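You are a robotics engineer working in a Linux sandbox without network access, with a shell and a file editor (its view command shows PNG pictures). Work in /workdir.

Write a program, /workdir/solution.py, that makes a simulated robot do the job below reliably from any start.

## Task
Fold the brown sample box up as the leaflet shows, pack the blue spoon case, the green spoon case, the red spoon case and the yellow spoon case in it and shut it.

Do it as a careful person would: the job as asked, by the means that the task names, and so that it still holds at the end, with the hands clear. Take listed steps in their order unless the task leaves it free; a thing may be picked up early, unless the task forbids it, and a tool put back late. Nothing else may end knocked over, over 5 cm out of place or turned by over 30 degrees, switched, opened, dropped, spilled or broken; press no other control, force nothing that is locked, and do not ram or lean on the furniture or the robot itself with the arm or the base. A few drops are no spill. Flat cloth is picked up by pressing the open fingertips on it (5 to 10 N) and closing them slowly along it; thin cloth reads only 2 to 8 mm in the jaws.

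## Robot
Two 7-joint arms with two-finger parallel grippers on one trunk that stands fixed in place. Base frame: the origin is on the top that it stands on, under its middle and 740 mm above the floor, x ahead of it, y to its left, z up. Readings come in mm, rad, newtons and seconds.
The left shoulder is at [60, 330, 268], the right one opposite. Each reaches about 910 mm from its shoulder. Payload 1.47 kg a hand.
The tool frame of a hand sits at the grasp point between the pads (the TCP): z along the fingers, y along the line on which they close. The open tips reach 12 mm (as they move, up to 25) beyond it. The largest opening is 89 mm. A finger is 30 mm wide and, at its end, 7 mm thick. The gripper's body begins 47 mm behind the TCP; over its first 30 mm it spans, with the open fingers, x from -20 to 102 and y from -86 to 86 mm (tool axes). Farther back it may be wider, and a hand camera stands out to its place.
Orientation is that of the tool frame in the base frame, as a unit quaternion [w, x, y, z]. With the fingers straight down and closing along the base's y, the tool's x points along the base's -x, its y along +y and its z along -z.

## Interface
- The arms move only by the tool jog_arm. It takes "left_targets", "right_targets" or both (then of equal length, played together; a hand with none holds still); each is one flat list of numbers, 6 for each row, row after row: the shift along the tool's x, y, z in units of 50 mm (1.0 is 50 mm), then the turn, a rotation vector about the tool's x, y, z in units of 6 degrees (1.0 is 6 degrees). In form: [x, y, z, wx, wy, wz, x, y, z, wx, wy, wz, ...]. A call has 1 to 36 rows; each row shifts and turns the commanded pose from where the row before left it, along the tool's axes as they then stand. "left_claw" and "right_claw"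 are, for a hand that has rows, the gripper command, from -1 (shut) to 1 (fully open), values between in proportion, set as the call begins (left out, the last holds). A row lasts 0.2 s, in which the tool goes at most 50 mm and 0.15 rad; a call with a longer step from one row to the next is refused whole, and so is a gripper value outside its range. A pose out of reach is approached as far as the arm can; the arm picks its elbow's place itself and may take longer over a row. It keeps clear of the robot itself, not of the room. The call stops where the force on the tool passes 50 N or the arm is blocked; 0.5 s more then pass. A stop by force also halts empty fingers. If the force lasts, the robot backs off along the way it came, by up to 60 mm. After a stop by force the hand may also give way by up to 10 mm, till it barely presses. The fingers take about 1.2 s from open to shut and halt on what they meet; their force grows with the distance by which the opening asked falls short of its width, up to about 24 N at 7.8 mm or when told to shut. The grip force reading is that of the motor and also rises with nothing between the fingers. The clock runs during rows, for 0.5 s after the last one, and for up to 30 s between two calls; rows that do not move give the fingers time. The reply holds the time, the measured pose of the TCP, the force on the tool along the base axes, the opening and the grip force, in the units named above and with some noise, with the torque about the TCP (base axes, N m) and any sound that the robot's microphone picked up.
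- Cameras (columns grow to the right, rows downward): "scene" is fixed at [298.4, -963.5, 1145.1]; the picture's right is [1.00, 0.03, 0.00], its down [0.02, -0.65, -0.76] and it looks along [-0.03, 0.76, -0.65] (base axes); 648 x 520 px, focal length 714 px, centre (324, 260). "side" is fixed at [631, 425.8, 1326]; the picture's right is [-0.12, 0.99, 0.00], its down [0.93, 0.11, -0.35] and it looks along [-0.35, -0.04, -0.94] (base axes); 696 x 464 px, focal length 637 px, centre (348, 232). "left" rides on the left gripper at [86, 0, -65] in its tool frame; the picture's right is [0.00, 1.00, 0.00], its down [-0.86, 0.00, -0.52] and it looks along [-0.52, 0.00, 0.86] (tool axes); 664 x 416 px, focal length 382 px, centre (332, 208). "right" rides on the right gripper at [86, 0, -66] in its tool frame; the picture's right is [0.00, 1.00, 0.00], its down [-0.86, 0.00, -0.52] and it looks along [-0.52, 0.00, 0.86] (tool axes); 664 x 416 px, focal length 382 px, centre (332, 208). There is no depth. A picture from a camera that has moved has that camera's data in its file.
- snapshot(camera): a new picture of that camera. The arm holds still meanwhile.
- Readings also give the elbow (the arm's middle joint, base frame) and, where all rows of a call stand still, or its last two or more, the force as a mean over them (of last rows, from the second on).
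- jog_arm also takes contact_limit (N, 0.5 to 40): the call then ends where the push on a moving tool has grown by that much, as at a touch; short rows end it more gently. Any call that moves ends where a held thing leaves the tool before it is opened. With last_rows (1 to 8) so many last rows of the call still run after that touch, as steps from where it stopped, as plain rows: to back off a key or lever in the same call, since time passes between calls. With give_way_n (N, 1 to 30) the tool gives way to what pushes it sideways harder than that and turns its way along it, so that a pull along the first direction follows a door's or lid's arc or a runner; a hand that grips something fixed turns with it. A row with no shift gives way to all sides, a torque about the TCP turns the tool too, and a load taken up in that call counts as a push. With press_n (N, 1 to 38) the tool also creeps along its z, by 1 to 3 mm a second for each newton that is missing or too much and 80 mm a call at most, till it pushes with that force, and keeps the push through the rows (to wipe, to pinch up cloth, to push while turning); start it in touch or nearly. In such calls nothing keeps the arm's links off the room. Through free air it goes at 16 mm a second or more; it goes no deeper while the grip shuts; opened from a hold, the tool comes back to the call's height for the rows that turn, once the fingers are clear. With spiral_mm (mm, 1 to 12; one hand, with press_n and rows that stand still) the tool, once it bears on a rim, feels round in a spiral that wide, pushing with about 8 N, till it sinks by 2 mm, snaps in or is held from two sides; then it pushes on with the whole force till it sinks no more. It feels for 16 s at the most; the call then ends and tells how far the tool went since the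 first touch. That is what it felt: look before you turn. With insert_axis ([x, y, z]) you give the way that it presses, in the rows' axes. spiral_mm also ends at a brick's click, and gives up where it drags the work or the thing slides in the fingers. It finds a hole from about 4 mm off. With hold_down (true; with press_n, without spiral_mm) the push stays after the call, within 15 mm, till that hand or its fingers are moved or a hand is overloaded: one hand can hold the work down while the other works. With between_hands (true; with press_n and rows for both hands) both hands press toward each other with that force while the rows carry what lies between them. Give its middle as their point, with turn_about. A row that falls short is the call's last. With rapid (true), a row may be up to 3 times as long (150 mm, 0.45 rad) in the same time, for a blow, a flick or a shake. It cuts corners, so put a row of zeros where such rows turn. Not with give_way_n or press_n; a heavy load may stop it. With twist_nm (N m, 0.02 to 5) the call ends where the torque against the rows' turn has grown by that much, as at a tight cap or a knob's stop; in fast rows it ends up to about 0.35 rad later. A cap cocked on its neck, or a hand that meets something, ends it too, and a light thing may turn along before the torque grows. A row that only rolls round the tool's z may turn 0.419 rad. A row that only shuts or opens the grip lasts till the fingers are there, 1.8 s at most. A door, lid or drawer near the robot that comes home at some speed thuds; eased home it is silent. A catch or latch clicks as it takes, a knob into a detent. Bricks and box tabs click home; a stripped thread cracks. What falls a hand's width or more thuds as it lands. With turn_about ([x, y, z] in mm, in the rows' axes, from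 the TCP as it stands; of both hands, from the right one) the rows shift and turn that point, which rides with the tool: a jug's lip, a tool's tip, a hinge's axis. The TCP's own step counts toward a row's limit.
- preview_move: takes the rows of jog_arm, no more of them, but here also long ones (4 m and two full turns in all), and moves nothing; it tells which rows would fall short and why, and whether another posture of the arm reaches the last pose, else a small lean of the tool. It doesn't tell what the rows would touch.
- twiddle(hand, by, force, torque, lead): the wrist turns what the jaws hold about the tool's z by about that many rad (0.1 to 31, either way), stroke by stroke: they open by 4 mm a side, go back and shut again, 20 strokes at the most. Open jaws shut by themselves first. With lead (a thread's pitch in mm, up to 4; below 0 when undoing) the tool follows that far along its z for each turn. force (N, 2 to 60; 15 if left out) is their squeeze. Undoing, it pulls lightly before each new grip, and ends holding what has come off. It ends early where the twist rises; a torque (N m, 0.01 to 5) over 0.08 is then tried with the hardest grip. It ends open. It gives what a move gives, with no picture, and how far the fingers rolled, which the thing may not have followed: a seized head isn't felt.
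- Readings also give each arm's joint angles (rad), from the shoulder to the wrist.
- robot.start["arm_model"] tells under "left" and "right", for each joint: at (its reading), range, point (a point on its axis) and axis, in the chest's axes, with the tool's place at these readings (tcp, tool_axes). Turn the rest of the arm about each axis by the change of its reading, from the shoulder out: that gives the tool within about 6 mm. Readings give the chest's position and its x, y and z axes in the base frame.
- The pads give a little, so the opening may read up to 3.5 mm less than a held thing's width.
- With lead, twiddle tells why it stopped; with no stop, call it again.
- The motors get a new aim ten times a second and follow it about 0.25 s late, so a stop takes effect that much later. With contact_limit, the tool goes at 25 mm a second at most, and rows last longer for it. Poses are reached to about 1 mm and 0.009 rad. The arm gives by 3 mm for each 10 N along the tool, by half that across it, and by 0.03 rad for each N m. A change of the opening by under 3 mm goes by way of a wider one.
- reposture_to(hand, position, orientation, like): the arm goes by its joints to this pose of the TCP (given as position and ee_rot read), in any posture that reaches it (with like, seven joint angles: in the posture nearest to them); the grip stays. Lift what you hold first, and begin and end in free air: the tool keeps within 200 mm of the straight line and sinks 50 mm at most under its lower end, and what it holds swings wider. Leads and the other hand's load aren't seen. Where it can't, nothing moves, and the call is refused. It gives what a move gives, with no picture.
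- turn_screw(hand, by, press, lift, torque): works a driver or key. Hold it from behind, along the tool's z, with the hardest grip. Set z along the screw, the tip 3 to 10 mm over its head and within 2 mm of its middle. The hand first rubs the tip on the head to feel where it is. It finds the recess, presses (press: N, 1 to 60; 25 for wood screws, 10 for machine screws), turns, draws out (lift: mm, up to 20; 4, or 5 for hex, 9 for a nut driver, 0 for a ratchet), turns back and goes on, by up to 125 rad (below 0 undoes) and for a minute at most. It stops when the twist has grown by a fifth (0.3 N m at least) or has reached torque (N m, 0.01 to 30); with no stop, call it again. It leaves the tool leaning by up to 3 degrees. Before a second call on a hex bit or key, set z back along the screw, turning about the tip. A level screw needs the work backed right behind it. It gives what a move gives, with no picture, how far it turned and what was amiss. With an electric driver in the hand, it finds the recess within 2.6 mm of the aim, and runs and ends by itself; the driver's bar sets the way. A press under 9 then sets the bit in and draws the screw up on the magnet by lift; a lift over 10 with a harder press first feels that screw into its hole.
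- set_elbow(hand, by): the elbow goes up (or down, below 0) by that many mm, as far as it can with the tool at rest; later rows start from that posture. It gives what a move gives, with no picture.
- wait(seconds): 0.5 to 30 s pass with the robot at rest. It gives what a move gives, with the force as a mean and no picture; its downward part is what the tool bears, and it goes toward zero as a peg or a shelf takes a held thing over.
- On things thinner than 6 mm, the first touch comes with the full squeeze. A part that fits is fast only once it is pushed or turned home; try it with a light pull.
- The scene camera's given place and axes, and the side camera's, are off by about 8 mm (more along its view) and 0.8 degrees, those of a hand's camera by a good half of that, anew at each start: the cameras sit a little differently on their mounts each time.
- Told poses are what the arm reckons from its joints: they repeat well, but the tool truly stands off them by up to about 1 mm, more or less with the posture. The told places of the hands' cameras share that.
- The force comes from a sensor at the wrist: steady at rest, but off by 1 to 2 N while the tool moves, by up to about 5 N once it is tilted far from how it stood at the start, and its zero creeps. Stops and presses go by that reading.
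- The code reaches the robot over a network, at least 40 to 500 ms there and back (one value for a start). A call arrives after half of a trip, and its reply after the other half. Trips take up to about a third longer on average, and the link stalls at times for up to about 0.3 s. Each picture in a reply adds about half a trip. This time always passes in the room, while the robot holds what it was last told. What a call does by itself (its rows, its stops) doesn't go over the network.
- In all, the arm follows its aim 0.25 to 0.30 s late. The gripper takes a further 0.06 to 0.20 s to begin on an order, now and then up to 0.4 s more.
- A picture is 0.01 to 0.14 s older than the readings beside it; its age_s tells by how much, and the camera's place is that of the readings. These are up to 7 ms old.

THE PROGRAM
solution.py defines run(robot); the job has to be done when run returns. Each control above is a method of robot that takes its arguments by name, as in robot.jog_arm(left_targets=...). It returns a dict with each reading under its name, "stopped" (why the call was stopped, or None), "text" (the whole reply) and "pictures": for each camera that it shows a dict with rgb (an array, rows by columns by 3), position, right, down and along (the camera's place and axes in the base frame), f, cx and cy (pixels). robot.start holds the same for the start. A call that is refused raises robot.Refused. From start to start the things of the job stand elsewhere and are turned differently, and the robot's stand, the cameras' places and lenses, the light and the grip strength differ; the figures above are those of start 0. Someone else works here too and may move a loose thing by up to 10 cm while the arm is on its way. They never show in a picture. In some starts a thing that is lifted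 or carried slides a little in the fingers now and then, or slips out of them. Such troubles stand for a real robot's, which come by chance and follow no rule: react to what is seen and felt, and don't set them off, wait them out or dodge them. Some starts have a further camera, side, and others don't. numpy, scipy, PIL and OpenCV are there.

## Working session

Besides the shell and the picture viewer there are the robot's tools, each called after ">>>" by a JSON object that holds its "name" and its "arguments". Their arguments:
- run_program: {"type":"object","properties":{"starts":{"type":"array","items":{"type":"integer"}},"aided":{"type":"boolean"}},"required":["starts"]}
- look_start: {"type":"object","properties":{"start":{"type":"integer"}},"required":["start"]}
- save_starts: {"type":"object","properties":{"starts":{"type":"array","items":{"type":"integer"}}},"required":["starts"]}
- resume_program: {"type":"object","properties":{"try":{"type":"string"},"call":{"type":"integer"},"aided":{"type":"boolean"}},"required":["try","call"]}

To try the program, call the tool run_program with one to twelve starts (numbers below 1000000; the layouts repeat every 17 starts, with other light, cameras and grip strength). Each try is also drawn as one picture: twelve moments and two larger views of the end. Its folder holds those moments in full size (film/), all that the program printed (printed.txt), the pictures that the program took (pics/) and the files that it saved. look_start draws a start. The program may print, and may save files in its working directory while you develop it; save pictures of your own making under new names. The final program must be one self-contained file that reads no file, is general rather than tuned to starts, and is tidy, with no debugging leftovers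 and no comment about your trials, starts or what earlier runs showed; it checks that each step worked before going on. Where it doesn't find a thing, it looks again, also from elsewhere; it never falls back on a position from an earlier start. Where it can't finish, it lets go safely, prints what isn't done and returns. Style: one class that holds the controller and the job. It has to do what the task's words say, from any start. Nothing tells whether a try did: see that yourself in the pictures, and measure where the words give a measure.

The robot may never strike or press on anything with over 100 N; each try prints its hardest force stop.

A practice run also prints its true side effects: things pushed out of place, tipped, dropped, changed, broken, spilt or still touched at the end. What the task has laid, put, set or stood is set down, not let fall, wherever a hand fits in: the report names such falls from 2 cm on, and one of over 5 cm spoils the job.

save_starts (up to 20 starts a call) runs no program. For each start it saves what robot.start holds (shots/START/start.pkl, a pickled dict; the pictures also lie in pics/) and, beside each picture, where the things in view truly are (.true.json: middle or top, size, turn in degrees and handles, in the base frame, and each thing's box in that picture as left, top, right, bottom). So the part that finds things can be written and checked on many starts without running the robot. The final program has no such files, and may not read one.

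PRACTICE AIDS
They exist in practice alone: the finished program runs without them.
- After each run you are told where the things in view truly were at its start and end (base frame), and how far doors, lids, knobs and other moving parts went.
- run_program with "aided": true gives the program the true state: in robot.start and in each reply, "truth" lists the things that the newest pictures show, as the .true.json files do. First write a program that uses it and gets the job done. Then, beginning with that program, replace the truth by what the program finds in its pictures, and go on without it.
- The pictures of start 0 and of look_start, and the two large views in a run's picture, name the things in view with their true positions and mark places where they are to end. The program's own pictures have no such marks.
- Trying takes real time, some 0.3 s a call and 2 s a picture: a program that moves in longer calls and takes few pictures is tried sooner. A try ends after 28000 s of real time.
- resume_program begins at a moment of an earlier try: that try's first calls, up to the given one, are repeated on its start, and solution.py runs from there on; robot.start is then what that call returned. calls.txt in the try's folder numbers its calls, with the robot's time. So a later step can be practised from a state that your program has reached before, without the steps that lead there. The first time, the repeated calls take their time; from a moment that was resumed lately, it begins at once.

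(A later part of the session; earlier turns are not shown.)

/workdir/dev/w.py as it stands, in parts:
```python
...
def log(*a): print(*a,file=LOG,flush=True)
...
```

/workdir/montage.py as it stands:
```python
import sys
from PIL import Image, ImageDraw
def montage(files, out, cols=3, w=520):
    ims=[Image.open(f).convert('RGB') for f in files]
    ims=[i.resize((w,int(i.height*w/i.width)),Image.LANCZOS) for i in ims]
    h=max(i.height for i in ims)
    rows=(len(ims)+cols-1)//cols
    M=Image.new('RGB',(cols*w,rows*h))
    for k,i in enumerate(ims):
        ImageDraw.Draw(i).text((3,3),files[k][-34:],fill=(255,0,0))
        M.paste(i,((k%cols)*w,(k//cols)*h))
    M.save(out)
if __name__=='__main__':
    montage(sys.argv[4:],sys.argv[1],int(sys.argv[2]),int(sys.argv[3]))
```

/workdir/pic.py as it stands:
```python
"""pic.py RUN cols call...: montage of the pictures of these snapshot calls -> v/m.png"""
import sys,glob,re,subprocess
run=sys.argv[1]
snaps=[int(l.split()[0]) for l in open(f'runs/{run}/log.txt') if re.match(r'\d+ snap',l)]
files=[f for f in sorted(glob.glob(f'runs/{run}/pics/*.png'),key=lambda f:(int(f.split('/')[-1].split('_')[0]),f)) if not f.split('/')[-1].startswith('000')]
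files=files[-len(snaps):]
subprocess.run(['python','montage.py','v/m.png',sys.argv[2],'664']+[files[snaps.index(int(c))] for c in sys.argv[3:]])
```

>>> {"name": "run_program", "arguments": {"starts": [0,8], "aided": true}}

```text
start 0: the program ran to its end; ended at 615 s after 423 calls; force stops 0; side effects: none; picture: runs/047_start0/film.png
truly, at the start (base frame, mm): brown sample box middle [269.0, 130.0, 2.0], turned 102.0 degrees; blue spoon case middle [264.0, 371.0, 14.0], turned 82.0 degrees; brown sample box inside top [267.0, 130.0, 3.0], turned 102.0 degrees; green spoon case middle [282.0, 467.0, 14.0], turned 77.0 degrees; red spoon case middle [191.0, 384.0, 14.0], turned 75.0 degrees; yellow spoon case middle [209.0, 481.0, 14.0], turned 81.0 degrees; brown sample box left front ear middle [384.0, 38.0, 2.0], turned to -0.0 degrees (shut 90.0, open 0.0); brown sample box front wall middle [357.0, 150.0, 2.0], turned to -0.0 degrees (shut 90.0, open 0.0); brown sample box wall top middle [383.0, 156.0, 2.0], turned to -0.0 degrees (shut 90.0, open 0.0); brown sample box inner wall middle [409.0, 161.0, 2.0], turned to -0.0 degrees (shut 90.0, open 0.0); brown sample box left side middle [293.0, 18.0, 2.0], turned to 0.0 degrees (shut 90.0, open 0.0); blue t-shirt middle [19.0, 701.0, 22.0], its own corners (two of the hem, then the upper outer ends) [[-140.0, 810.0, 40.0], [129.0, 801.0, 34.0], [176.0, 678.0, 20.0], [-119.0, 655.0, 36.0]], the middle of its top edge [54.0, 576.0, 44.0], 23% lying open; laundry basket middle [15.0, 700.0, 25.0], turned 90.0 degrees; brown sample box left back ear middle [206.0, -1.0, 2.0], turned to 0.0 degrees (shut 90.0, open 0.0); brown sample box right front ear middle [334.0, 263.0,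 2.0], turned to -0.0 degrees (shut 90.0, open 0.0); brown sample box back wall middle [180.0, 111.0, 2.0], turned to -0.0 degrees (shut 90.0, open 0.0)
truly, at the end (base frame, mm): brown sample box middle [1032.0, -128.0, -681.0], turned -64.0 degrees; blue spoon case middle [264.0, 371.0, 14.0], turned 82.0 degrees; brown sample box inside top [1031.0, -129.0, -683.0], turned -64.0 degrees; green spoon case middle [282.0, 467.0, 14.0], turned 77.0 degrees; red spoon case middle [191.0, 384.0, 14.0], turned 75.0 degrees; yellow spoon case middle [209.0, 481.0, 14.0], turned 81.0 degrees; steel tray middle [237.0, 426.0, 6.0], turned 79.0 degrees
truly, parts that move: brown sample box left front ear turns from 90 (shut) to 0 (open) degrees: -0 at the start, -72.3 to 158.6 on the way, 89.3 at the end; brown sample box front wall turns from 90 (shut) to 0 (open) degrees: -0 at the start, -0.1 to 90.6 on the way, 85.3 at the end; brown sample box wall top turns from 90 (shut) to 0 (open) degrees: -0 at the start, -0 to 98.6 on the way, 74.4 at the end; brown sample box inner wall turns from 90 (shut) to 0 (open) degrees: -0 at the start, -4.8 to 90.1 on the way, 63.2 at the end; brown sample box left side turns from 90 (shut) to 0 (open) degrees: 0 at the start, 0 to 159.3 on the way, 89.5 at the end; brown sample box left back ear turns from 90 (shut) to 0 (open) degrees: 0 at the start, -72.2 to 155.3 on the way, 79 at the end; brown sample box right front ear turns from 90 (shut) to 0 (open) degrees: -0 at the start, -75.5 to 161.5 on the way, 89.3 at the end; brown sample box back wall turns from 90 (shut) to 0 (open) degrees: -0 at the start, -1.1 to 1.9 on the way, 1.9 at the end
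Trying the right back ear again: the box is not where it was.
Trying the right back ear again: the box is not where it was.
Trying the right back ear again: the box is not where it was.
Trying the right back ear again: the box is not where it was.
Trying the front wall again: the front wall is 40 mm thick.
Not done: front wall, left wing, right wing, flap, blue, green, red, yellow, back wall, lid (the box is nowhere to be seen).

start 8: the program ran to its end; ended at 272 s after 189 calls; force stops 0; side effects: none; picture: runs/047_start8/film.png
truly, at the start (base frame, mm): brown sample box middle [64.0, -163.0, 2.0], turned -86.0 degrees; blue spoon case middle [104.0, -537.0, 14.0], turned 0.0 degrees; brown sample box inside top [66.0, -163.0, 3.0], turned -86.0 degrees; green spoon case middle [201.0, -542.0, 14.0], turned -5.0 degrees; red spoon case middle [108.0, -463.0, 14.0], turned -7.0 degrees; yellow spoon case middle [206.0, -469.0, 14.0], turned -1.0 degrees; box leaflet middle [492.0, -116.0, 133.0], turned -74.0 degrees; brown sample box lid flap middle [319.0, -145.0, 2.0], turned to 0.0 degrees (shut 90.0, open 0.0); brown sample box left lid wing middle [234.0, -46.0, 2.0], turned to 0.0 degrees (shut 90.0, open 0.0); brown sample box lid middle [239.0, -150.0, 2.0], turned to -0.0 degrees (shut 90.0, open 0.0); brown sample box right lid wing middle [249.0, -254.0, 2.0], turned to 0.0 degrees (shut 90.0, open 0.0); blue t-shirt middle [281.0, -750.0, 22.0], its own corners (two of the hem, then the upper outer ends) [[441.0, -860.0, 40.0], [171.0, -851.0, 34.0], [124.0, -728.0, 20.0], [419.0, -704.0, 36.0]], the middle of its top edge [247.0, -626.0, 44.0], 23% lying open; laundry basket middle [285.0, -750.0, 25.0], turned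 -90.0 degrees; brown sample box back wall middle [154.0, -157.0, 2.0], turned to -0.0 degrees (shut 90.0, open 0.0); brown sample box left back ear middle [145.0, -42.0, 2.0], turned to 0.0 degrees (shut 90.0, open 0.0); steel tray middle [155.0, -503.0, 6.0], turned -3.0 degrees
truly, at the end (base frame, mm): brown sample box middle [60.0, 107.0, 2.0], turned -154.0 degrees; blue spoon case middle [104.0, -537.0, 14.0], turned 0.0 degrees; brown sample box inside top [60.0, 105.0, 3.0], turned -154.0 degrees; green spoon case middle [201.0, -542.0, 14.0], turned -5.0 degrees; red spoon case middle [108.0, -463.0, 14.0], turned -7.0 degrees; yellow spoon case middle [206.0, -469.0, 14.0], turned -1.0 degrees; brown sample box lid flap middle [166.0, -109.0, 21.0], turned to 79.6 degrees (shut 90.0, open 0.0); brown sample box lid middle [137.0, -51.0, 2.0], turned to 0.3 degrees (shut 90.0, open 0.0); brown sample box right lid wing middle [45.0, -99.0, 2.0], turned to 0.2 degrees (shut 90.0, open 0.0); brown sample box left lid wing middle [232.0, -7.0, 2.0], turned to 0.5 degrees (shut 90.0, open 0.0); brown sample box back wall middle [100.0, 26.0, 2.0], turned to -0.0 degrees (shut 90.0, open 0.0); brown sample box right back ear middle [-4.0, -25.0, 2.0], turned to 0.1 degrees (shut 90.0, open 0.0); brown sample box left back ear middle [202.0, 77.0, 2.0], turned to 0.0 degrees (shut 90.0, open 0.0); steel tray middle [155.0, -503.0, 6.0], turned -3.0 degrees; brown sample box right side middle [-44.0, 56.0, 2.0], turned to 0.1 degrees (shut 90.0, open 0.0); brown sample box left side middle [163.0, 157.0, 2.0], turned to 0.1 degrees (shut 90.0, open 0.0)
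truly, parts that move: brown sample box lid flap turns from 90 (shut) to 0 (open) degrees: 0 at the start, 0 to 161 on the way, 79.6 at the end; brown sample box left lid wing turns from 90 (shut) to 0 (open) degrees: 0 at the start, 0 to 0.5 on the way, 0.5 at the end; brown sample box lid turns from 90 (shut) to 0 (open) degrees: -0 at the start, -0 to 2 on the way, 0.3 at the end; brown sample box right lid wing turns from 90 (shut) to 0 (open) degrees: 0 at the start, 0 to 0.2 on the way, 0.2 at the end; brown sample box back wall turns from 90 (shut) to 0 (open) degrees: -0 at the start, -0.2 to 0.4 on the way, -0 at the end; brown sample box left back ear turns from 90 (shut) to 0 (open) degrees: 0 at the start, 0 to 0 on the way, 0 at the end; brown sample box right back ear turns from 90 (shut) to 0 (open) degrees: 0 at the start, 0 to 0.1 on the way, 0.1 at the end; brown sample box left side turns from 90 (shut) to 0 (open) degrees: 0 at the start, 0 to 0.1 on the way, 0.1 at the end
Trying the flap again: the flap stands at only 13 degrees.
Trying the left side again: there is no free way for the arms.
Trying the left side again: there is no free way for the arms.
Trying the left side again: there is no free way for the arms.
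Trying the left side again: there is no free way for the arms.
Trying the left side again: there is no free way for the arms.
Trying the left side again: there is no free way for the arms.
Trying the left side again: there is no free way for the arms.
Not done: left side, right side, left front ear, left back ear, right front ear, right back ear, front wall, left wing, right wing, blue, green, red, yellow, back wall, lid (there is no free way for the arms).
```

```bash
cd /workdir && cat > lg.sh <<'E'
#!/bin/bash
# lg.sh RUN [from-call] [to-call] : brief log;  with a 4th argument all calls
awk -v a=${2:-0} -v b=${3:-99999} -v all=$4 '{ if ($1 ~ /^[0-9]+$/) n=$1; if (n>=a && n<=b) { if (all=="") { if ($1 !~ /^[0-9]+$/ || /stopped|REFUSED|click|thud/) print n": "$0 } else if ($0 !~ / snap |\/bear|survey/) print } }' runs/$1/log.txt | sed 's/  */ /g; s/\[ /[/g; s/ \]/]/g; s/; the commanded pose is now the measured one//' | cut -c1-175
E
chmod +x lg.sh; ./lg.sh 047_start0 70 | grep -v "TRU ERR \[-\?[01]\.[0-9]* -\?[01]\.[0-9]* -\?0\.[0-9]*\]\|FIT \(0\.[89]\|1\.\)"
```

```text
115: == STEP right side call 115 try 0 t 153 real 222
151: == STEP left front ear call 151 try 0 t 207 real 294
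170: == STEP left back ear call 170 try 0 t 235 real 331
189: == STEP right front ear call 189 try 0 t 262 real 371
213: == STEP right back ear call 213 try 0 t 296 real 422
213: MOVE right [0. 95.7 43.6] [1. 0. 0.] [295.4 83.4 10.1] -> [270.4 -16.6 80.1] 8 True 6s
216: TRU ERR [2.3 1.1 -0.6] tilt 0 LS=75 LBE=80 LFE=81 RS=81 RBE=-35 RFE=83
228: FIT 0.69 [269.8 -18.7 79.3] LS=77 LFE=80 LBE=82 RS=86 RFE=79 RBE=-32
243: FIT 0.13 [272.1 -23.3 78.9] LS=78 LFE=80 LBE=82 RS=85 RFE=79 RBE=-37
243: TRU ERR [-2.9 -2.7 -1.1] tilt 0 LS=75 LBE=80 LFE=81 RS=83 RBE=-35 RFE=82
243: !! TROUBLE right back ear the box is not where it was
247: == STEP right back ear call 247 try 1 t 350 real 506
251: FIT 0.77 [271.4 -19.8 79.8] LS=78 LFE=80 LBE=84 RS=85 RFE=81 RBE=-37
261: FIT 0.21 [273.5 -24.4 78.3] LS=78 LFE=80 LBE=84 RS=83 RFE=81 RBE=-38
261: TRU ERR [-2.8 -3.1 -1.7] tilt 0 LS=75 LBE=80 LFE=81 RS=83 RBE=-35 RFE=82
261: !! TROUBLE right back ear the box is not where it was
265: FIT 0.79 [272.5 -20.6 79.7] LS=79 LFE=80 LBE=85 RS=84 RFE=81 RBE=-37
265: == STEP right back ear call 265 try 2 t 370 real 532
269: FIT 0.68 [272.7 -21.2 79.5] LS=78 LFE=80 LBE=87 RS=84 RFE=81 RBE=-37
279: FIT 0.19 [271.8 -20.9 80.2] LS=78 LFE=80 LBE=87 RS=83 RFE=81 RBE=-38
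279: !! TROUBLE right back ear the box is not where it was
283: FIT 0.71 [273.4 -21.4 79.7] LS=78 LFE=80 LBE=90 RS=84 RFE=81 RBE=-37
283: == STEP right back ear call 283 try 3 t 389 real 557
287: FIT 0.78 [273.1 -21. 79.7] LS=78 LFE=80 LBE=92 RS=84 RFE=81 RBE=-37
297: FIT 0.13 [276. -26.9 77.8] LS=78 LFE=80 LBE=92 RS=84 RFE=81 RBE=-37
297: TRU ERR [-3.9 -4.9 -2.2] tilt 0 LS=75 LBE=80 LFE=81 RS=83 RBE=-35 RFE=82
297: !! TROUBLE right back ear the box is not where it was
301: FIT 0.77 [274.2 -21.6 79.7] LS=79 LFE=80 LBE=93 RS=84 RFE=81 RBE=-37
301: == STEP right back ear call 301 try 4 t 408 real 582
301: MOVE right [0. 95.6 43.6] [1. 0. 0.] [274.2 -21.6 79.7] -> [299.2 -71.6 -90.3] 18 True 4s
345: == STEP front wall call 345 try 0 t 482 real 675
388: !! TROUBLE front wall the front wall is 40 mm thick
393: FIT 0.26 [317.9 -81.1 -87.2] LS=76 LFE=81 LBE=82 RS=79 RFE=83 RBE=81 FW=12 WT=18 IW=-1
393: TRU ERR [-5.9 19.2 3.8] tilt 14 LS=90 LBE=79 BW=2 LFE=89 FW=85 WT=74 RS=90 RBE=79 RFE=89 IW=63
395: FIT 0.01 [384.5 -159.5 292.7] LS=78 LFE=81 LBE=82 RS=79 RFE=83 RBE=81 FW=25 WT=20
395: TRU ERR [98.9 51.4 23.7] tilt 14 LS=90 LBE=79 BW=2 LFE=89 FW=85 WT=74 RS=90 RBE=79 RFE=89 IW=63
397: FIT 0.32 [318.7 -91.2 272.5] LS=78 LFE=81 LBE=82 RS=79 RFE=83 RBE=81 FW=25 WT=20
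397: TRU ERR [4.1 19.6 3.5] tilt 14 LS=90 LBE=79 BW=2 LFE=89 FW=85 WT=74 RS=90 RBE=79 RFE=89 IW=63
399: FIT 0.27 [318.5 -90.8 273.3] LS=78 LFE=81 LBE=82 RS=79 RFE=83 RBE=81 FW=25 WT=20
399: TRU ERR [4. 19.3 4.3] tilt 14 LS=90 LBE=79 BW=2 LFE=89 FW=85 WT=74 RS=90 RBE=79 RFE=89 IW=63
400: 400 577s rep locate/find_box/travel R [51.5 62.8 226.9] F[-0.3 -0.2 1.4] g23.8 stopped (right hand): the held thing left the tool heard: thud
401: 401 579s rep locate/find_box/travel L [-132.7 139.7 270.5] F[0.2 -0.2 0.4] g0.0 heard: thud
402: FIT 0.12 [292.5 -90.8 267.1] LS=78 LFE=81 LBE=82 RS=79 RFE=83 RBE=81 FW=25 WT=20
402: TRU ERR [0.7 -740.4 61.1] tilt 172 LS=90 LBE=79 BW=2 LFE=89 FW=85 WT=74 RS=90 RBE=79 RFE=89 IW=63
406: 406 REFUSED it found no way there; nothing moved
423: END t 615 real 853
```

```bash
cd /workdir && ./lg.sh 047_start0 345 393 1; python pic.py 047_start0 2 243 261 392 393
```

```text
 FIT 0.90 [297.6 -70.5 -90.5] LS=77 LFE=80 LBE=82 RS=78 RFE=82 RBE=81
 TRU ERR [-1.6 1.6 0.5] tilt 0 LS=75 LBE=80 LFE=81 RS=76 RBE=79 RFE=82
== STEP front wall call 345 try 0 t 482 real 675
346 486s rep roll_front/begin/travel R [179.2 15.1 125.4] F[0.1 -0.1 0.2] g0.0 
347 489s rep roll_front/begin/travel L [-31.6 -47.9 125.2] F[0.1 0.3 -0.3] g0.0 
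 FIT 0.91 [297.8 -71.3 -90.5] LS=75 LFE=81 LBE=82 RS=79 RFE=83 RBE=81
 TRU ERR [-0.7 1.8 0.5] tilt 0 LS=75 LBE=80 LFE=81 RS=76 RBE=79 RFE=82
350 490s jog roll_front/press/descend L [-31.5 -48. 125.2] F[0.3 0.1 -0.5] g0.0 
351 495s jog roll_front/press/descend L [-30.3 -47.7 32.3] F[-0.1 0.1 0.5] g0.0 
352 496s jog roll_front/press L [-29.8 -47.8 27.8] F[-0.8 -0.3 2.9] g0.0 
 FIT 0.91 [298.3 -72.6 -90.8] LS=78 LFE=81 LBE=82 RS=79 RFE=83 RBE=81
 TRU ERR [0.6 1.3 -0.8] tilt 0 LS=76 LBE=80 LFE=81 RS=76 RBE=79 RFE=82
362 507s jog roll_front/prise/descend l F[-5.4 -3.4 22.6] R [177.1 15.2 125.3] F[0. -0.2 0.1] g0.0 
363 511s jog roll_front/prise/descend l F[-5. -3. 22.2] R [177.9 14.8 27.6] F[-0. 0.3 -0.2] g0.0 
364 513s jog roll_front/prise l F[-5.1 -2.7 22.] R [178.1 14.6 24.3] F[0.4 -2.2 6.1] g0.0 
365 515s jog roll_front/prise l F[-4.5 -2.9 21.6] R [172.5 15.6 24.3] F[3.8 -0.1 5.5] g0.0 
366 517s jog roll_front/prise l F[-4.8 -2.5 21.7] R [170.6 15.3 24.3] F[8. 1.7 5.7] g0.0 
367 518s jog roll_front/prise l F[-4.8 -2.4 21.3] R [170.2 15.3 24.3] F[11.2 2.4 5.9] g0.0 
368 520s jog roll_front/prise l F[-5. -2.7 21.9] R [169.1 15.5 30.7] F[11.9 3.3 0.3] g0.0 
369 522s jog roll_front/prise l F[-5.1 -2.7 22.3] R [166.5 15.5 42.5] F[12.1 3.8 1.6] g0.0 
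370 523s jog roll_front/prise l F[-5.4 -2.7 22.] R [161.7 15.5 52.6] F[12.2 2.2 2.6] g0.0 
371 525s jog roll_front/prise l F[-5.6 -3.1 22.4] R [150.4 15.6 63.6] F[8.6 2.1 4.7] g0.0 
372 526s jog roll_front/prise l F[-5.7 -3.3 22.2] R [158.1 14.9 72.3] F[-0. 0.3 -0.4] g0.0 
373 526s jog roll_front/prise l F[-5.6 -2.9 22.3] R [180. 14.9 67.6] F[0.1 0.4 -0.3] g0.0 
374 528s jog roll_front l F[-4.9 -2.9 21.7] R [149.2 29.7 63.1] F[0.1 0.2 -0.4] g59.7 
375 529s jog roll_front/descend l F[-4.8 -3.1 21.5] 
376 531s jog roll_front/descend l F[-4.7 -2.7 21.8] R [149.5 30.2 25.3] F[0.5 0.1 1.4] g59.7 
377 534s jog roll_front l F[-10.7 -4.5 25.] R [119.1 29.7 31.5] F[8.2 0.1 3.4] g62.0 
378 536s jog roll_front l F[-3. -1.5 17.9] R [114.6 29.3 37.6] F[-3.6 -1.9 1.4] g3.3 
379 540s jog roll_front l F[-2.4 -0.9 19.5] R [68.9 29. 83.7] F[3.5 -1.1 -5.7] g3.3 
380 541s jog roll_front l F[-1.8 -0. 18.] R [72.3 29.4 93.2] F[0.2 0.6 -0.3] g39.9 
381 542s jog roll_front l F[-1.8 0.2 17.4] R [85.5 29.9 133.6] F[0.1 0. -0.3] g39.9 
382 544s jog roll_front l F[-1.7 -0. 17.5] R [167.5 29.1 81.5] F[-0.2 -0.3 0.] g39.9 
383 549s jog roll_front l F[-1.9 -0.2 17.6] R [59. 30.1 85.5] F[-0.1 -1.5 4.9] g39.9 
384 553s jog roll_front l F[-1.8 -0. 17.6] R [52.9 30.2 51.3] F[-3.1 -1.9 6.7] g41.6 
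385 554s jog roll_front/let_go L [-33.9 -48.7 28.] F[0.2 0.4 1.1] g0.0 r F[-2.5 -1.5 6.2] 
386 555s jog roll_front/let_go/rise L [-34.8 -48.9 124.4] F[-0.5 -0. 0.2] g0.0 r F[-2.5 -0.9 6.2] 
387 557s jog roll_front R [54.4 31.5 35.3] F[0.1 0.4 8.2] g43.9 
388 560s jog roll_front R [60.5 31.9 35.8] F[-1.9 -0.1 9.] g40.3 
!! TROUBLE front wall the front wall is 40 mm thick
389 561s jog withdraw/let_go R [63.3 31.7 46.6] F[0.2 0.9 2.8] g20.1 
390 563s jog withdraw/let_go/rise R [63.5 29.2 124.] F[-0. 0.1 -0.7] g14.9 
391 564s jog withdraw/let_go/grip R [63.6 29.3 123.7] F[-0.2 0.2 -0.4] g25.7 
 FIT 0.26 [317.9 -81.1 -87.2] LS=76 LFE=81 LBE=82 RS=79 RFE=83 RBE=81 FW=12 WT=18 IW=-1
 TRU ERR [-5.9 19.2 3.8] tilt 14 LS=90 LBE=79 BW=2 LFE=89 FW=85 WT=74 RS=90 RBE=79 RFE=89 IW=63
```

View /workdir/v/m.png

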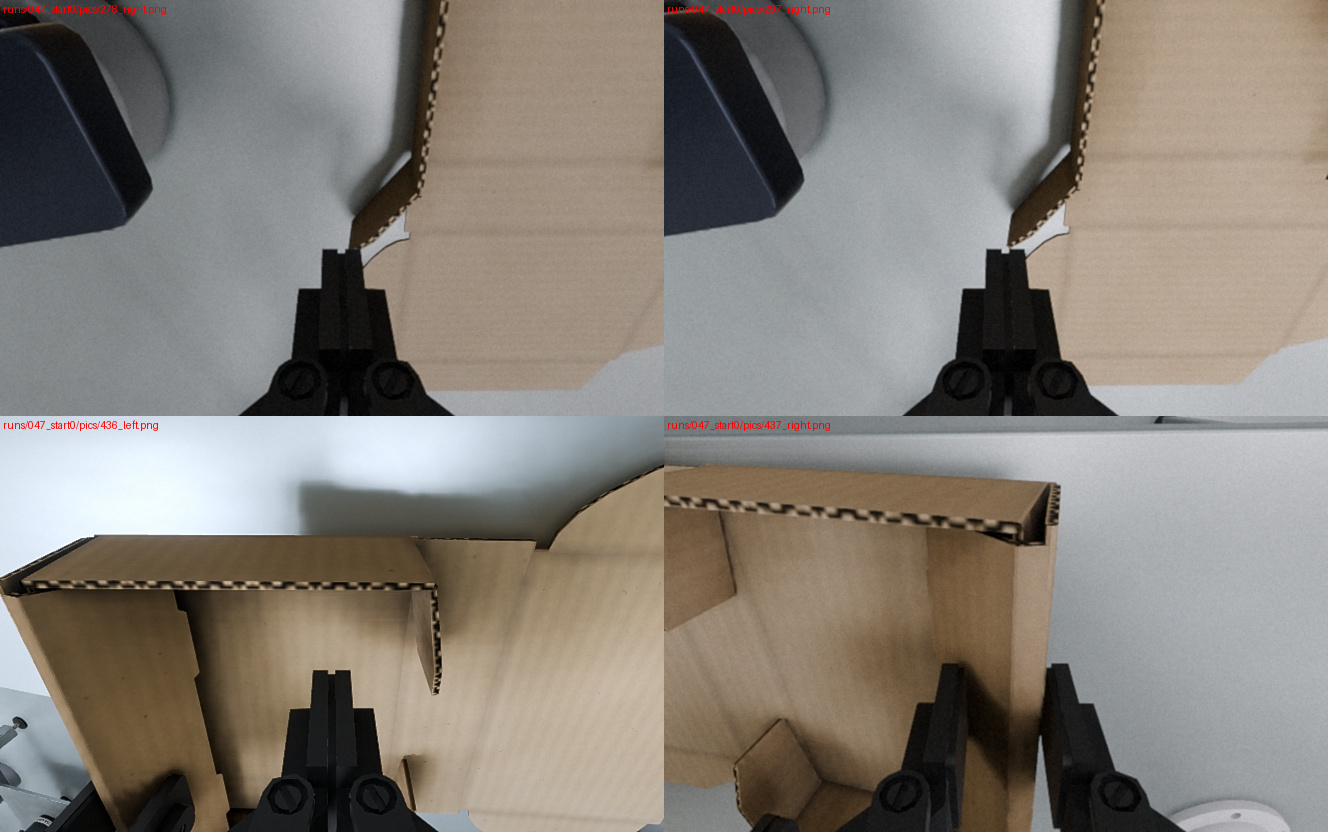

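```bash
cd /workdir && cat dev/ops.py | cut -c1-200 | tail -22; grep -l "front" dev/e*.py; grep -n "56" dev/e1[5-9].py dev/e2*.py | cut -c1-220; grep -l "click" runs/*/printed.txt; grep -l "g.*9\.[0-9] H" runs/*/printed.txt | head
```

```text
    print('lift',np.array(log))
    truth(b,(h,),'held')
    b.go(h,[(b.cmd[h][0]+b.Rb@(H.o*10+[0,0,10]),None),H.at(L+14,45)],say=False); truth(b,(h,))
def over(b,h,H,a0,a1=171,r=33):
    L=H.L; m=L*sd(a0)
    P=[H.at(L+14,1),H.at(L*cd(a0)+6.5-2,1)]
    P+=[H.at(L*cd(a)+6.5-2,1+L*sd(a)-m) for a in np.linspace(a0,50,8)[1:]]
    P+=[H.at(L*cd(a)+8,min(r,1+L*sd(50)-m)) for a in (60,70,80)]
    P+=[H.at(r*cd(a)+1.5*sd(a)+6.5*(1 if a<150 else (180-a)/30),1.5+r*sd(a)-1.5*cd(a)) for a in np.linspace(90,a1,10)]
    b.go(h,P,step=6,still=1); truth(b,(h,),'held')
    b.rel(h,[0,0,65],step=15,say=False); truth(b,(h,),'free')
def ear(b,h,su,sv,x,a1=160,r=36):
    P=[]
    for a in np.linspace(-45,a1,18):
        c=np.array([r*cd(a),r*sd(a)]); nrm=np.array([sd(a),-cd(a)])
        c=c+nrm*(1.5+15*abs(nrm[0])+12*abs(nrm[1]))
        P.append((su*(63.5+c[0]),sv*(91.5-c[1])))
    b.go(h,[b.tip((*P[0],70),D,x),b.tip((*P[0],16),D,x)],say=False)
    b.go(h,[b.tip((*p,16),D,x) for p in P],still=1); truth(b,(h,),'held')
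    b.go(h,[b.tip((*p,16),D,x) for p in P[-2:-10:-2]]+[b.tip((*P[-8],70),D,x)],say=False); truth(b,(h,),'free')
def unhold(b):
    h=b.holder; b.rel(h,[0,0,8],say=False); b.holder=None; b.cmd[h]=b.pose(h); b.rel(h,[0,0,70],say=False)
dev/e12.py
dev/e7.py
dev/e9.py
dev/e15.py:5:    b.go(h,[F.at(56,16)],step=2); truth(b,(h,),'down')
dev/e15.py:6:    b.go(h,[F.at(56,8)],step=2); truth(b,(h,),'down')
dev/e17.py:9:        transit(b,h,p+[0,0,40],R,high=110,claw=cl(56),say=False)
runs/029_start10/printed.txt
runs/030_start10/printed.txt
runs/031_start10/printed.txt
runs/033_start10/printed.txt
runs/035_start10/printed.txt
```

```bash
cd /workdir && cat dev/e14.py dev/e15.py | cut -c1-220; for r in 027 028 029; do ls -d runs/${r}_*; tail -22 runs/${r}_*/printed.txt | cut -c1-170; done
```

```text
def run(robot):
    b=B(robot); truth(b,('scene','left','right'))
    X=[1,0,0]; Y=[0,1,0]; h='left'
    b.holder='right'; unhold(b)
    Z=unit([.25,0,-1])
    b.go('right',[b.tip((-25,-48,75),Z,[0,-1,0]),b.tip((-25,-48,14),Z,[0,-1,0])],say=False)
    hold(b,'right',22)
    H=Hinge(b,(113.5,15),(1,0),52,Y)
    b.go(h,[H.at(70,40)],say=False)
    lift(b,h,H,12,50,steps=(10,12,13,15))
    if ang(b,'wall top')<7: return
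    F=Hinge(b,(0,30),(1,0),99,Y)
    b.go(h,[F.at(149,40)],claw=cl(60),still=4,say=False)
    b.go(h,[F.at(149,1.5)],step=10)
    b.go(h,[F.at(135,2),F.at(116,8)],step=5); truth(b,(h,),'in')
    b.go(h,[F.at(116,14)],claw=-1,still=4); truth(b,(h,),'pinch')
    for A in ((10,20,30),(40,50,60),(70,80,90)):
        b.go(h,[F.at(68+48*cd(a),14+47*sd(a)) for a in A],step=5); truth(b,(h,),'arc')
    truth(b,('scene','right'))
    b.go(h,[F.at(72,70)],claw=cl(40),still=3)
    b.go(h,[F.at(85,110)]); truth(b,(h,'scene'),'free')
    o=20+7
    b.go(h,[F.at(140+o,110),F.at(140+o,58)],say=False)
    b.go(h,[F.at(100+o,68),F.at(70+o,78)],step=6); truth(b,(h,),'held')
    b.go(h,[F.at(63.5+33*cd(a)+o,48.5+33*sd(a)) for a in (100,115,130,145,160)],step=6); truth(b,(h,'scene'),'held')
    b.go(h,[F.at(58,50)],step=3); truth(b,(h,),'flat')
    b.go(h,[F.at(56,37)],step=3); truth(b,(h,),'down')
    b.go(h,[F.at(56,24)],step=3); truth(b,(h,'scene'),'down')
    b.rel('right',[0,0,8],say=False); b.holder=None; b.go('right',[b.tip((-30,-55,80),Z,[0,-1,0])],say=False)
    b.go(h,[F.at(63.5,20)],claw=-1,step=4,still=4); print(b.last['text'][-300:]); truth(b,(h,'scene'),'pinch')
    b.claw(h,cl(30)); b.rel(h,[0,0,60]); truth(b,(h,'scene','right'),'free')
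def run(robot):
    b=B(robot); truth(b,('scene','left','right'))
    X=[1,0,0]; Y=[0,1,0]; h='left'
    F=Hinge(b,(0,30),(1,0),99,Y)
    b.go(h,[F.at(56,16)],step=2); truth(b,(h,),'down')
    b.go(h,[F.at(56,8)],step=2); truth(b,(h,),'down')
    b.go(h,[F.at(63.5,8)],claw=-1,step=2,still=4); print(b.last['text'][:900]); truth(b,(h,'scene'),'pinch')
    b.go(h,[F.at(63.5,8)],claw=cl(24),still=4); truth(b,(h,),'open')
runs/027_start10
  T held [202.0, -15.0, 2.0] 111.0 tilt 0 LBE=78 RFE=78 LS=76 WT=15 IW=2 FW=6 LFE=81 RBE=81 RS=77
l [74.8 44.5 62.3] err [-0.2 -0.5  0. ] F [0.7 0.1 0.5] gap 0.0 H15 
  T held [202.0, -15.0, 2.0] 111.0 tilt 0 LBE=78 RFE=93 LS=76 FW=6 WT=15 IW=2 RS=77 LFE=81 RBE=81
l [ 74.2  44.5 102.1] err [ 0.2 -0.5 -0.2] F [0.4 0.1 0.7] gap 0.0 H17 
  T held [202.0, -15.0, 2.0] 111.0 tilt 0 LBE=78 LS=76 RFE=79 LFE=81 FW=6 WT=15 IW=2 RS=77 RBE=81
l [39.  44.5 83.6] err [ 0.  -0.5 -0.5] F [ 0.4 -0.   0.5] gap 0.0 H16 
  T held [202.0, -15.0, 2.0] 111.0 tilt 0 LBE=78 LS=76 RFE=79 RS=77 FW=6 LFE=81 WT=15 RBE=81 IW=2
l [50.7 44.6 80.5] err [ 0.7 -0.4  0.2] F [0.1 0.2 0.4] gap 40.0 H16 
  T open [202.0, -15.0, 2.0] 111.0 tilt 0 LBE=78 RFE=79 LS=76 RS=77 FW=6 LFE=81 WT=15 IW=2 RBE=81
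l [50.3 44.8 48.2] err [ 0.3 -0.2 -0.1] F [0.3 0.2 0.6] gap 40.8 H11 
  T down [199.0, -12.0, 2.0] 114.0 tilt 0 RFE=81 LBE=78 LS=76 FW=6 RS=85 WT=15 IW=2 LFE=81 RBE=81
l [63.5 44.  45.8] err [-0.  -1.   1.5] F [ 0.2 -1.1  3.3] gap 2.8 H0 
joint angles: [0.969, -0.637, 0.325, 3.035, 0.021, 0.546, 2.389]
right_elbow: [-30.0, -431.0, 532.8]
left joints allow a turn about the tool's z of: [5.934, -0.873]
chest position: [-0.0, 0.1, 268.0]
chest axes: [[1.0, 0.0, 0.0], [0.0, 1.0, 0.0], [0.0, 0.0, 1.0]]
stops so far: 1, the hardest at 52 N
  T pinch [198.0, -11.0, 2.0] 114.0 tilt 0 RFE=90 FW=6 LBE=78 WT=15 RS=84 IW=2 LS=76 LFE=81 RBE=81
l [64.1 43.6 44.3] err [ 0.1 -0.1 -0. ] F [0.4 0.1 0.6] gap 30.0 H0 
l [ 64.   43.5 104.6] err [ 0.  -0.2  0.3] F [0.2 0.6 0.8] gap 30.0 H0 
  T free [198.0, -11.0, 2.0] 114.0 tilt 0 LBE=78 RFE=79 LS=76 FW=6 RS=84 WT=15 IW=2 LFE=81 RBE=81
runs/028_start10
  T  [202.0, -18.0, 1.0] 111.0 tilt 0 LBE=80 LS=76 LFE=81 RBE=81 RFE=78 RS=77
r [  8.  -40.2  32. ] err [23.9 14.1 13.6] F [ 0.1 -0.1  0.3] gap 0.0 H0 stopped in row
r [ 12.9 -37.   33.9] err [4.9 3.3 3.4] F [-0.  -0.6  0.2] gap 0.0 H0 stopped in row
hold [ 2.4  4.2  8.2 13.4 14.5 14.4  1.8  0.6  0.2  0.3] [-0.  -0.6  0.2]
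pre [6.5 2.4 3.3 3.3 3.4 3.6 3.4 3.6] [151.5  13.5  26.8] 7.4
lift [ 0.4 -0.4]
  T held [188.0, -21.0, 2.0] 112.0 tilt 0 LFE=81 LS=80 LBE=81 RFE=78 RS=77 RBE=81
  T  [188.0, -21.0, 2.0] 112.0 tilt 0 LFE=81 LS=80 LBE=81 RFE=78 RS=77 RBE=81
runs/029_start10
  T free [201.0, -14.0, 2.0] 112.0 tilt 0 LBE=81 LS=76 IW=1 LFE=82 WT=32 RFE=79 FW=40 RBE=81 RS=76
l [ 97.6  29.3 103. ] err [ 0.6 -0.7  0.7] F [ 1.2 -0.2  0.4] gap 39.6 H13 
  T held [201.0, -14.0, 2.0] 112.0 tilt 0 LBE=81 IW=3 LS=76 WT=40 FW=73 RFE=85 LFE=85 RBE=81 RS=76
l [59.3 28.5 86.2] err [-0.2 -1.5  2.1] F [0.2 0.1 5.6] gap 40.0 H12 
  T held [201.0, -14.0, 2.0] 112.0 tilt 0 LBE=81 IW=10 WT=63 LS=81 FW=88 RFE=102 LFE=103 RS=81 RBE=81
l [57.2 28.4 76.2] err [-0.8 -1.6  1.9] F [-0.8  1.3  5.3] gap 40.4 H12 
  T flat [201.0, -14.0, 2.0] 112.0 tilt 0 WT=78 LBE=81 IW=12 LS=87 FW=88 RFE=98 LFE=101 RS=87 RBE=81
l [54.8 28.3 63.3] err [-1.2 -1.7  2. ] F [-0.2  0.7  5.3] gap 40.4 H12 
  T down [201.0, -14.0, 2.0] 112.0 tilt 0 WT=98 IW=12 LBE=81 FW=90 RFE=92 LS=90 RS=90 LFE=93 RBE=81
l [54.6 27.5 50.5] err [-1.4 -2.5  2.2] F [-1.2 -0.1  6.5] gap 40.8 H12 
  T down [202.0, -14.0, 2.0] 112.0 tilt 0 WT=98 IW=34 FW=90 LBE=81 RFE=90 LS=90 RS=90 LFE=91 RBE=81
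l [64.5 29.2 46.2] err [ 1.  -0.8  1.9] F [-1.9  3.6 13.9] gap 20.0 H0 
t angles: [0.909, -0.604, 0.356, 3.014, 0.031, 0.534, 2.391]
right_elbow: [-31.9, -417.9, 537.1]
left joints allow a turn about the tool's z of: [5.934, 0.0]
chest position: [-0.0, 0.1, 268.0]
chest axes: [[1.0, 0.0, 0.0001], [0.0, 1.0, 0.0], [-0.0001, 0.0, 1.0]]
stops so far: 1, the hardest at 52 N
  T pinch [206.0, -11.0, 2.0] 112.0 tilt 0 WT=97 IW=62 FW=89 RFE=90 LBE=80 RS=90 LFE=90 LS=90 RBE=81
l [58.9 27.2 46.8] err [ 0.2 -1.5  2.5] F [-0.6  0.4  2.3] gap 30.0 H0 
l [ 60.3  30.1 102.9] err [ 1.6  1.4 -1.4] F [-0.1  0.2  0.1] gap 30.8 H0 
  T free [216.0, -5.0, 43.0] 112.0 tilt 11 WT=85 IW=49 FW=87 RFE=89 LBE=80 LS=89 RS=89 LFE=89 BW=2 RBE=81
```

```bash
cd /workdir && cut -c1-170 runs/030_start10/printed.txt | grep -v "angles\|elbow\|chest" | head -40; tail -3 runs/030_start10/calls.txt; head -3 runs/030_start10/calls.txt; grep -n "56\|63.5" runs/031_start10/solution.py | tail -12 | cut -c1-200;  cut -c1-170 runs/031_start10/printed.txt | grep -v "angles\|elbow\|chest" | head -24
```

```text
  T  [202.0, -14.0, 2.0] 112.0 tilt 0 WT=98 IW=34 FW=90 RFE=90 LBE=81 RS=90 LS=90 LFE=90 RBE=81
l [56.3 30.6 39.1] err [ 0.3  0.6 -1.2] F [-1.3 -0.1  3.9] gap 40.4 H0 
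  T down [206.0, -12.0, 2.0] 112.0 tilt 0 IW=42 WT=98 FW=90 RFE=90 RS=90 LBE=80 LFE=90 LS=90 RBE=81
l [56.5 30.7 31.8] err [ 0.5  0.7 -0.5] F [-0.7  0.4  5.7] gap 40.4 H0 
  T down [207.0, -11.0, 2.0] 112.0 tilt 0 IW=51 FW=90 RFE=90 WT=98 RS=90 LBE=80 LFE=90 LS=90 RBE=81
l [65.1 31.9 30.8] err [ 1.6  1.9 -1.5] F [0.  0.1 0.3] gap 9.2 H0 
time_s: 293.1
left_position: [255.4, 43.0, 30.8]
left_ee_rot: [0.001, 0.56, 0.828, 0.006]
left_ft_force: [0.0, 0.1, 0.3]
left_mean force: [0.02, 0.12, 0.27]
left_torque: [-0.03, -0.03, 0.0]
left_finger_gap: 9.2
left_grip_force: 27.8
right_position: [189.4, -78.0, 103.5]
right_ee_rot: [-0.103, 0.821, -0.557, 0.069]
right_ft_force: [0.3, -0.4, 0.1]
right_mean force: [0.27, -0.4, 0.18]
right_torque: [0.05, 0.03, 0.01]
right_finger_gap: 0.0
right_grip_force: 22.9
left joints allow a turn about the tool's z of: [6.283, 0.0]
stops so far: 1, the hardest at 52 N
  T pinch [208.0, -9.0, 4.0] 112.0 tilt 1 IW=110 FW=90 RFE=90 WT=70 LBE=80 RS=90 LFE=90 LS=89 RBE=81
l [65.3 31.1 30.9] err [ 1.8  1.1 -1.4] F [-0.1  0.4  0.4] gap 24.4 H0 
  T open [209.0, -9.0, 2.0] 112.0 tilt 0 RFE=90 IW=101 FW=90 WT=78 LBE=80 RS=89 LFE=90 LS=89 RBE=81
210 293.5 s snapshot
211 295.3 s jog_arm
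212 295.4 s snapshot
1 0.1 s snapshot
2 8.1 s jog_arm
3 17.2 s jog_arm
117:MODEL={'left': {'at': [-1.50465, -0.26459, -0.0391, 1.98601, -0.0103, 1.41895, 1.60169], 'range': [[-3.05433, 3.05433], [-2.02458, 2.05949], [-3.05433, 3.05433], [-0.05236, 3.15905], [-3.05433, 3.
173:        P.append((su*(63.5+c[0]),sv*(91.5-c[1])))
190:    transit(b,h,*b.tip((63.5,0,70),D,[0,-1,0]),high=120,say=False)
191:    b.go(h,[b.tip((63.5,0,14),D,[0,-1,0])],step=15)
195:        b.O=O0+(np.array([222,95,0])-O0)*t+[20*np.sin(np.pi*t),0,0]; b.Rb=rot([0,0,1],y0+(190-y0)*t-90); W.append(b.tip((63.5,0,15),D,[0,-1,0]))
  T  [209.0, -9.0, 2.0] 112.0 tilt 0 RFE=90 IW=101 FW=90 WT=78 LBE=80 RS=89 LS=89 RBE=81 LFE=90
l [63.9  0.1 37.5] err [ 0.4  0.1 -0.8] F [0.2 0.9 0.6] gap 24.4 H0 
l [64.1  0.  37.8] err [ 0.6  0.  -0.5] F [0.3 0.5 0.6] gap 9.6 H0 
l [63.7 -0.1 38.8] err [ 0.2 -0.1 -0.5] F [ 0.5 -0.2  0.5] gap 9.2 H0 
l [63.5 -0.1 38.8] err [ 0.  -0.1 -0.5] F [ 0.6 -0.4  0.7] gap 24.4 H0 
  T moved [222.0, 95.0, 2.0] -170.0 tilt 0 WT=80 IW=99 FW=90 RFE=90 LFE=90 RS=89 LS=89 RBE=81 LBE=80
hold [ 1.2  2.8  5.8  8.  10.6 13.  12.9 14.6 14.5 16.8] [ 5.5  2.1 16.9]
pre [ 4.   2.3  7.3  8.5 11.  11.9 13. ] [-185.8  126.1   24.3] 8.0
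lift [ 9.1  1.5  9.1  3.9 11.1  4.5]
  T held [228.0, 94.0, 2.0] -169.0 tilt 0 RW=24 LBE=80 RBE=81 LS=89 RS=89 IW=99
  T  [227.0, 94.0, 2.0] -169.0 tilt 0 RW=6 LBE=80 RBE=81 LS=89 RS=89 IW=99
pre [ 2.4  5.3 13.6] [-185.1  132.9   24.3] 7.2
lift [4.4 0.5 6.1 2.  8.2 3.6]
  T held [227.0, 92.0, 2.0] -169.0 tilt 0 RW=33 LBE=80 RBE=81 LS=89 RS=89 IW=99
  T  [226.0, 93.0, 2.0] -169.0 tilt 0 LW=2 RW=12 LBE=80 RBE=81 LS=89 RS=89 IW=99
r [-184.8   62.9   33.4] err [0.2 0.4 0.3] F [0.3 2.3 2.5] gap 0.0 H14 
  T held [229.0, 93.0, 2.0] -169.0 tilt 0 RW=165 LW=1 LBE=80 RBE=81 LS=89 RS=89 IW=99
  T free [228.0, 93.0, 2.0] -169.0 tilt 0 LW=1 RW=86 LBE=80 RBE=81 LS=89 RS=89 IW=99
hold [ 1.9  8.8 13.9 13.3 20.4 20.3 31. ] [-10.9   7.2  31. ]
pre [ 2.2  1.8  3.1  6.3  9.1 11.  11.8 12.8] [-184.6 -128.8   25.2] 0.7
lift [13.6  1.8 12.7  3.1 11.8  2.9]
  T held [225.0, 96.0, 2.0] -169.0 tilt 0 RW=86 LW=35 RBE=81 LBE=80 RS=89 LS=89 IW=98
  T  [225.0, 96.0, 2.0] -169.0 tilt 0 RW=86 LW=12 RBE=81 LBE=80 RS=89 LS=89 IW=98
l [-185.7  -63.7   35. ] err [-0.7 -1.2  1.9] F [-0.2 -2.7  3.1] gap 0.0 H27 
```

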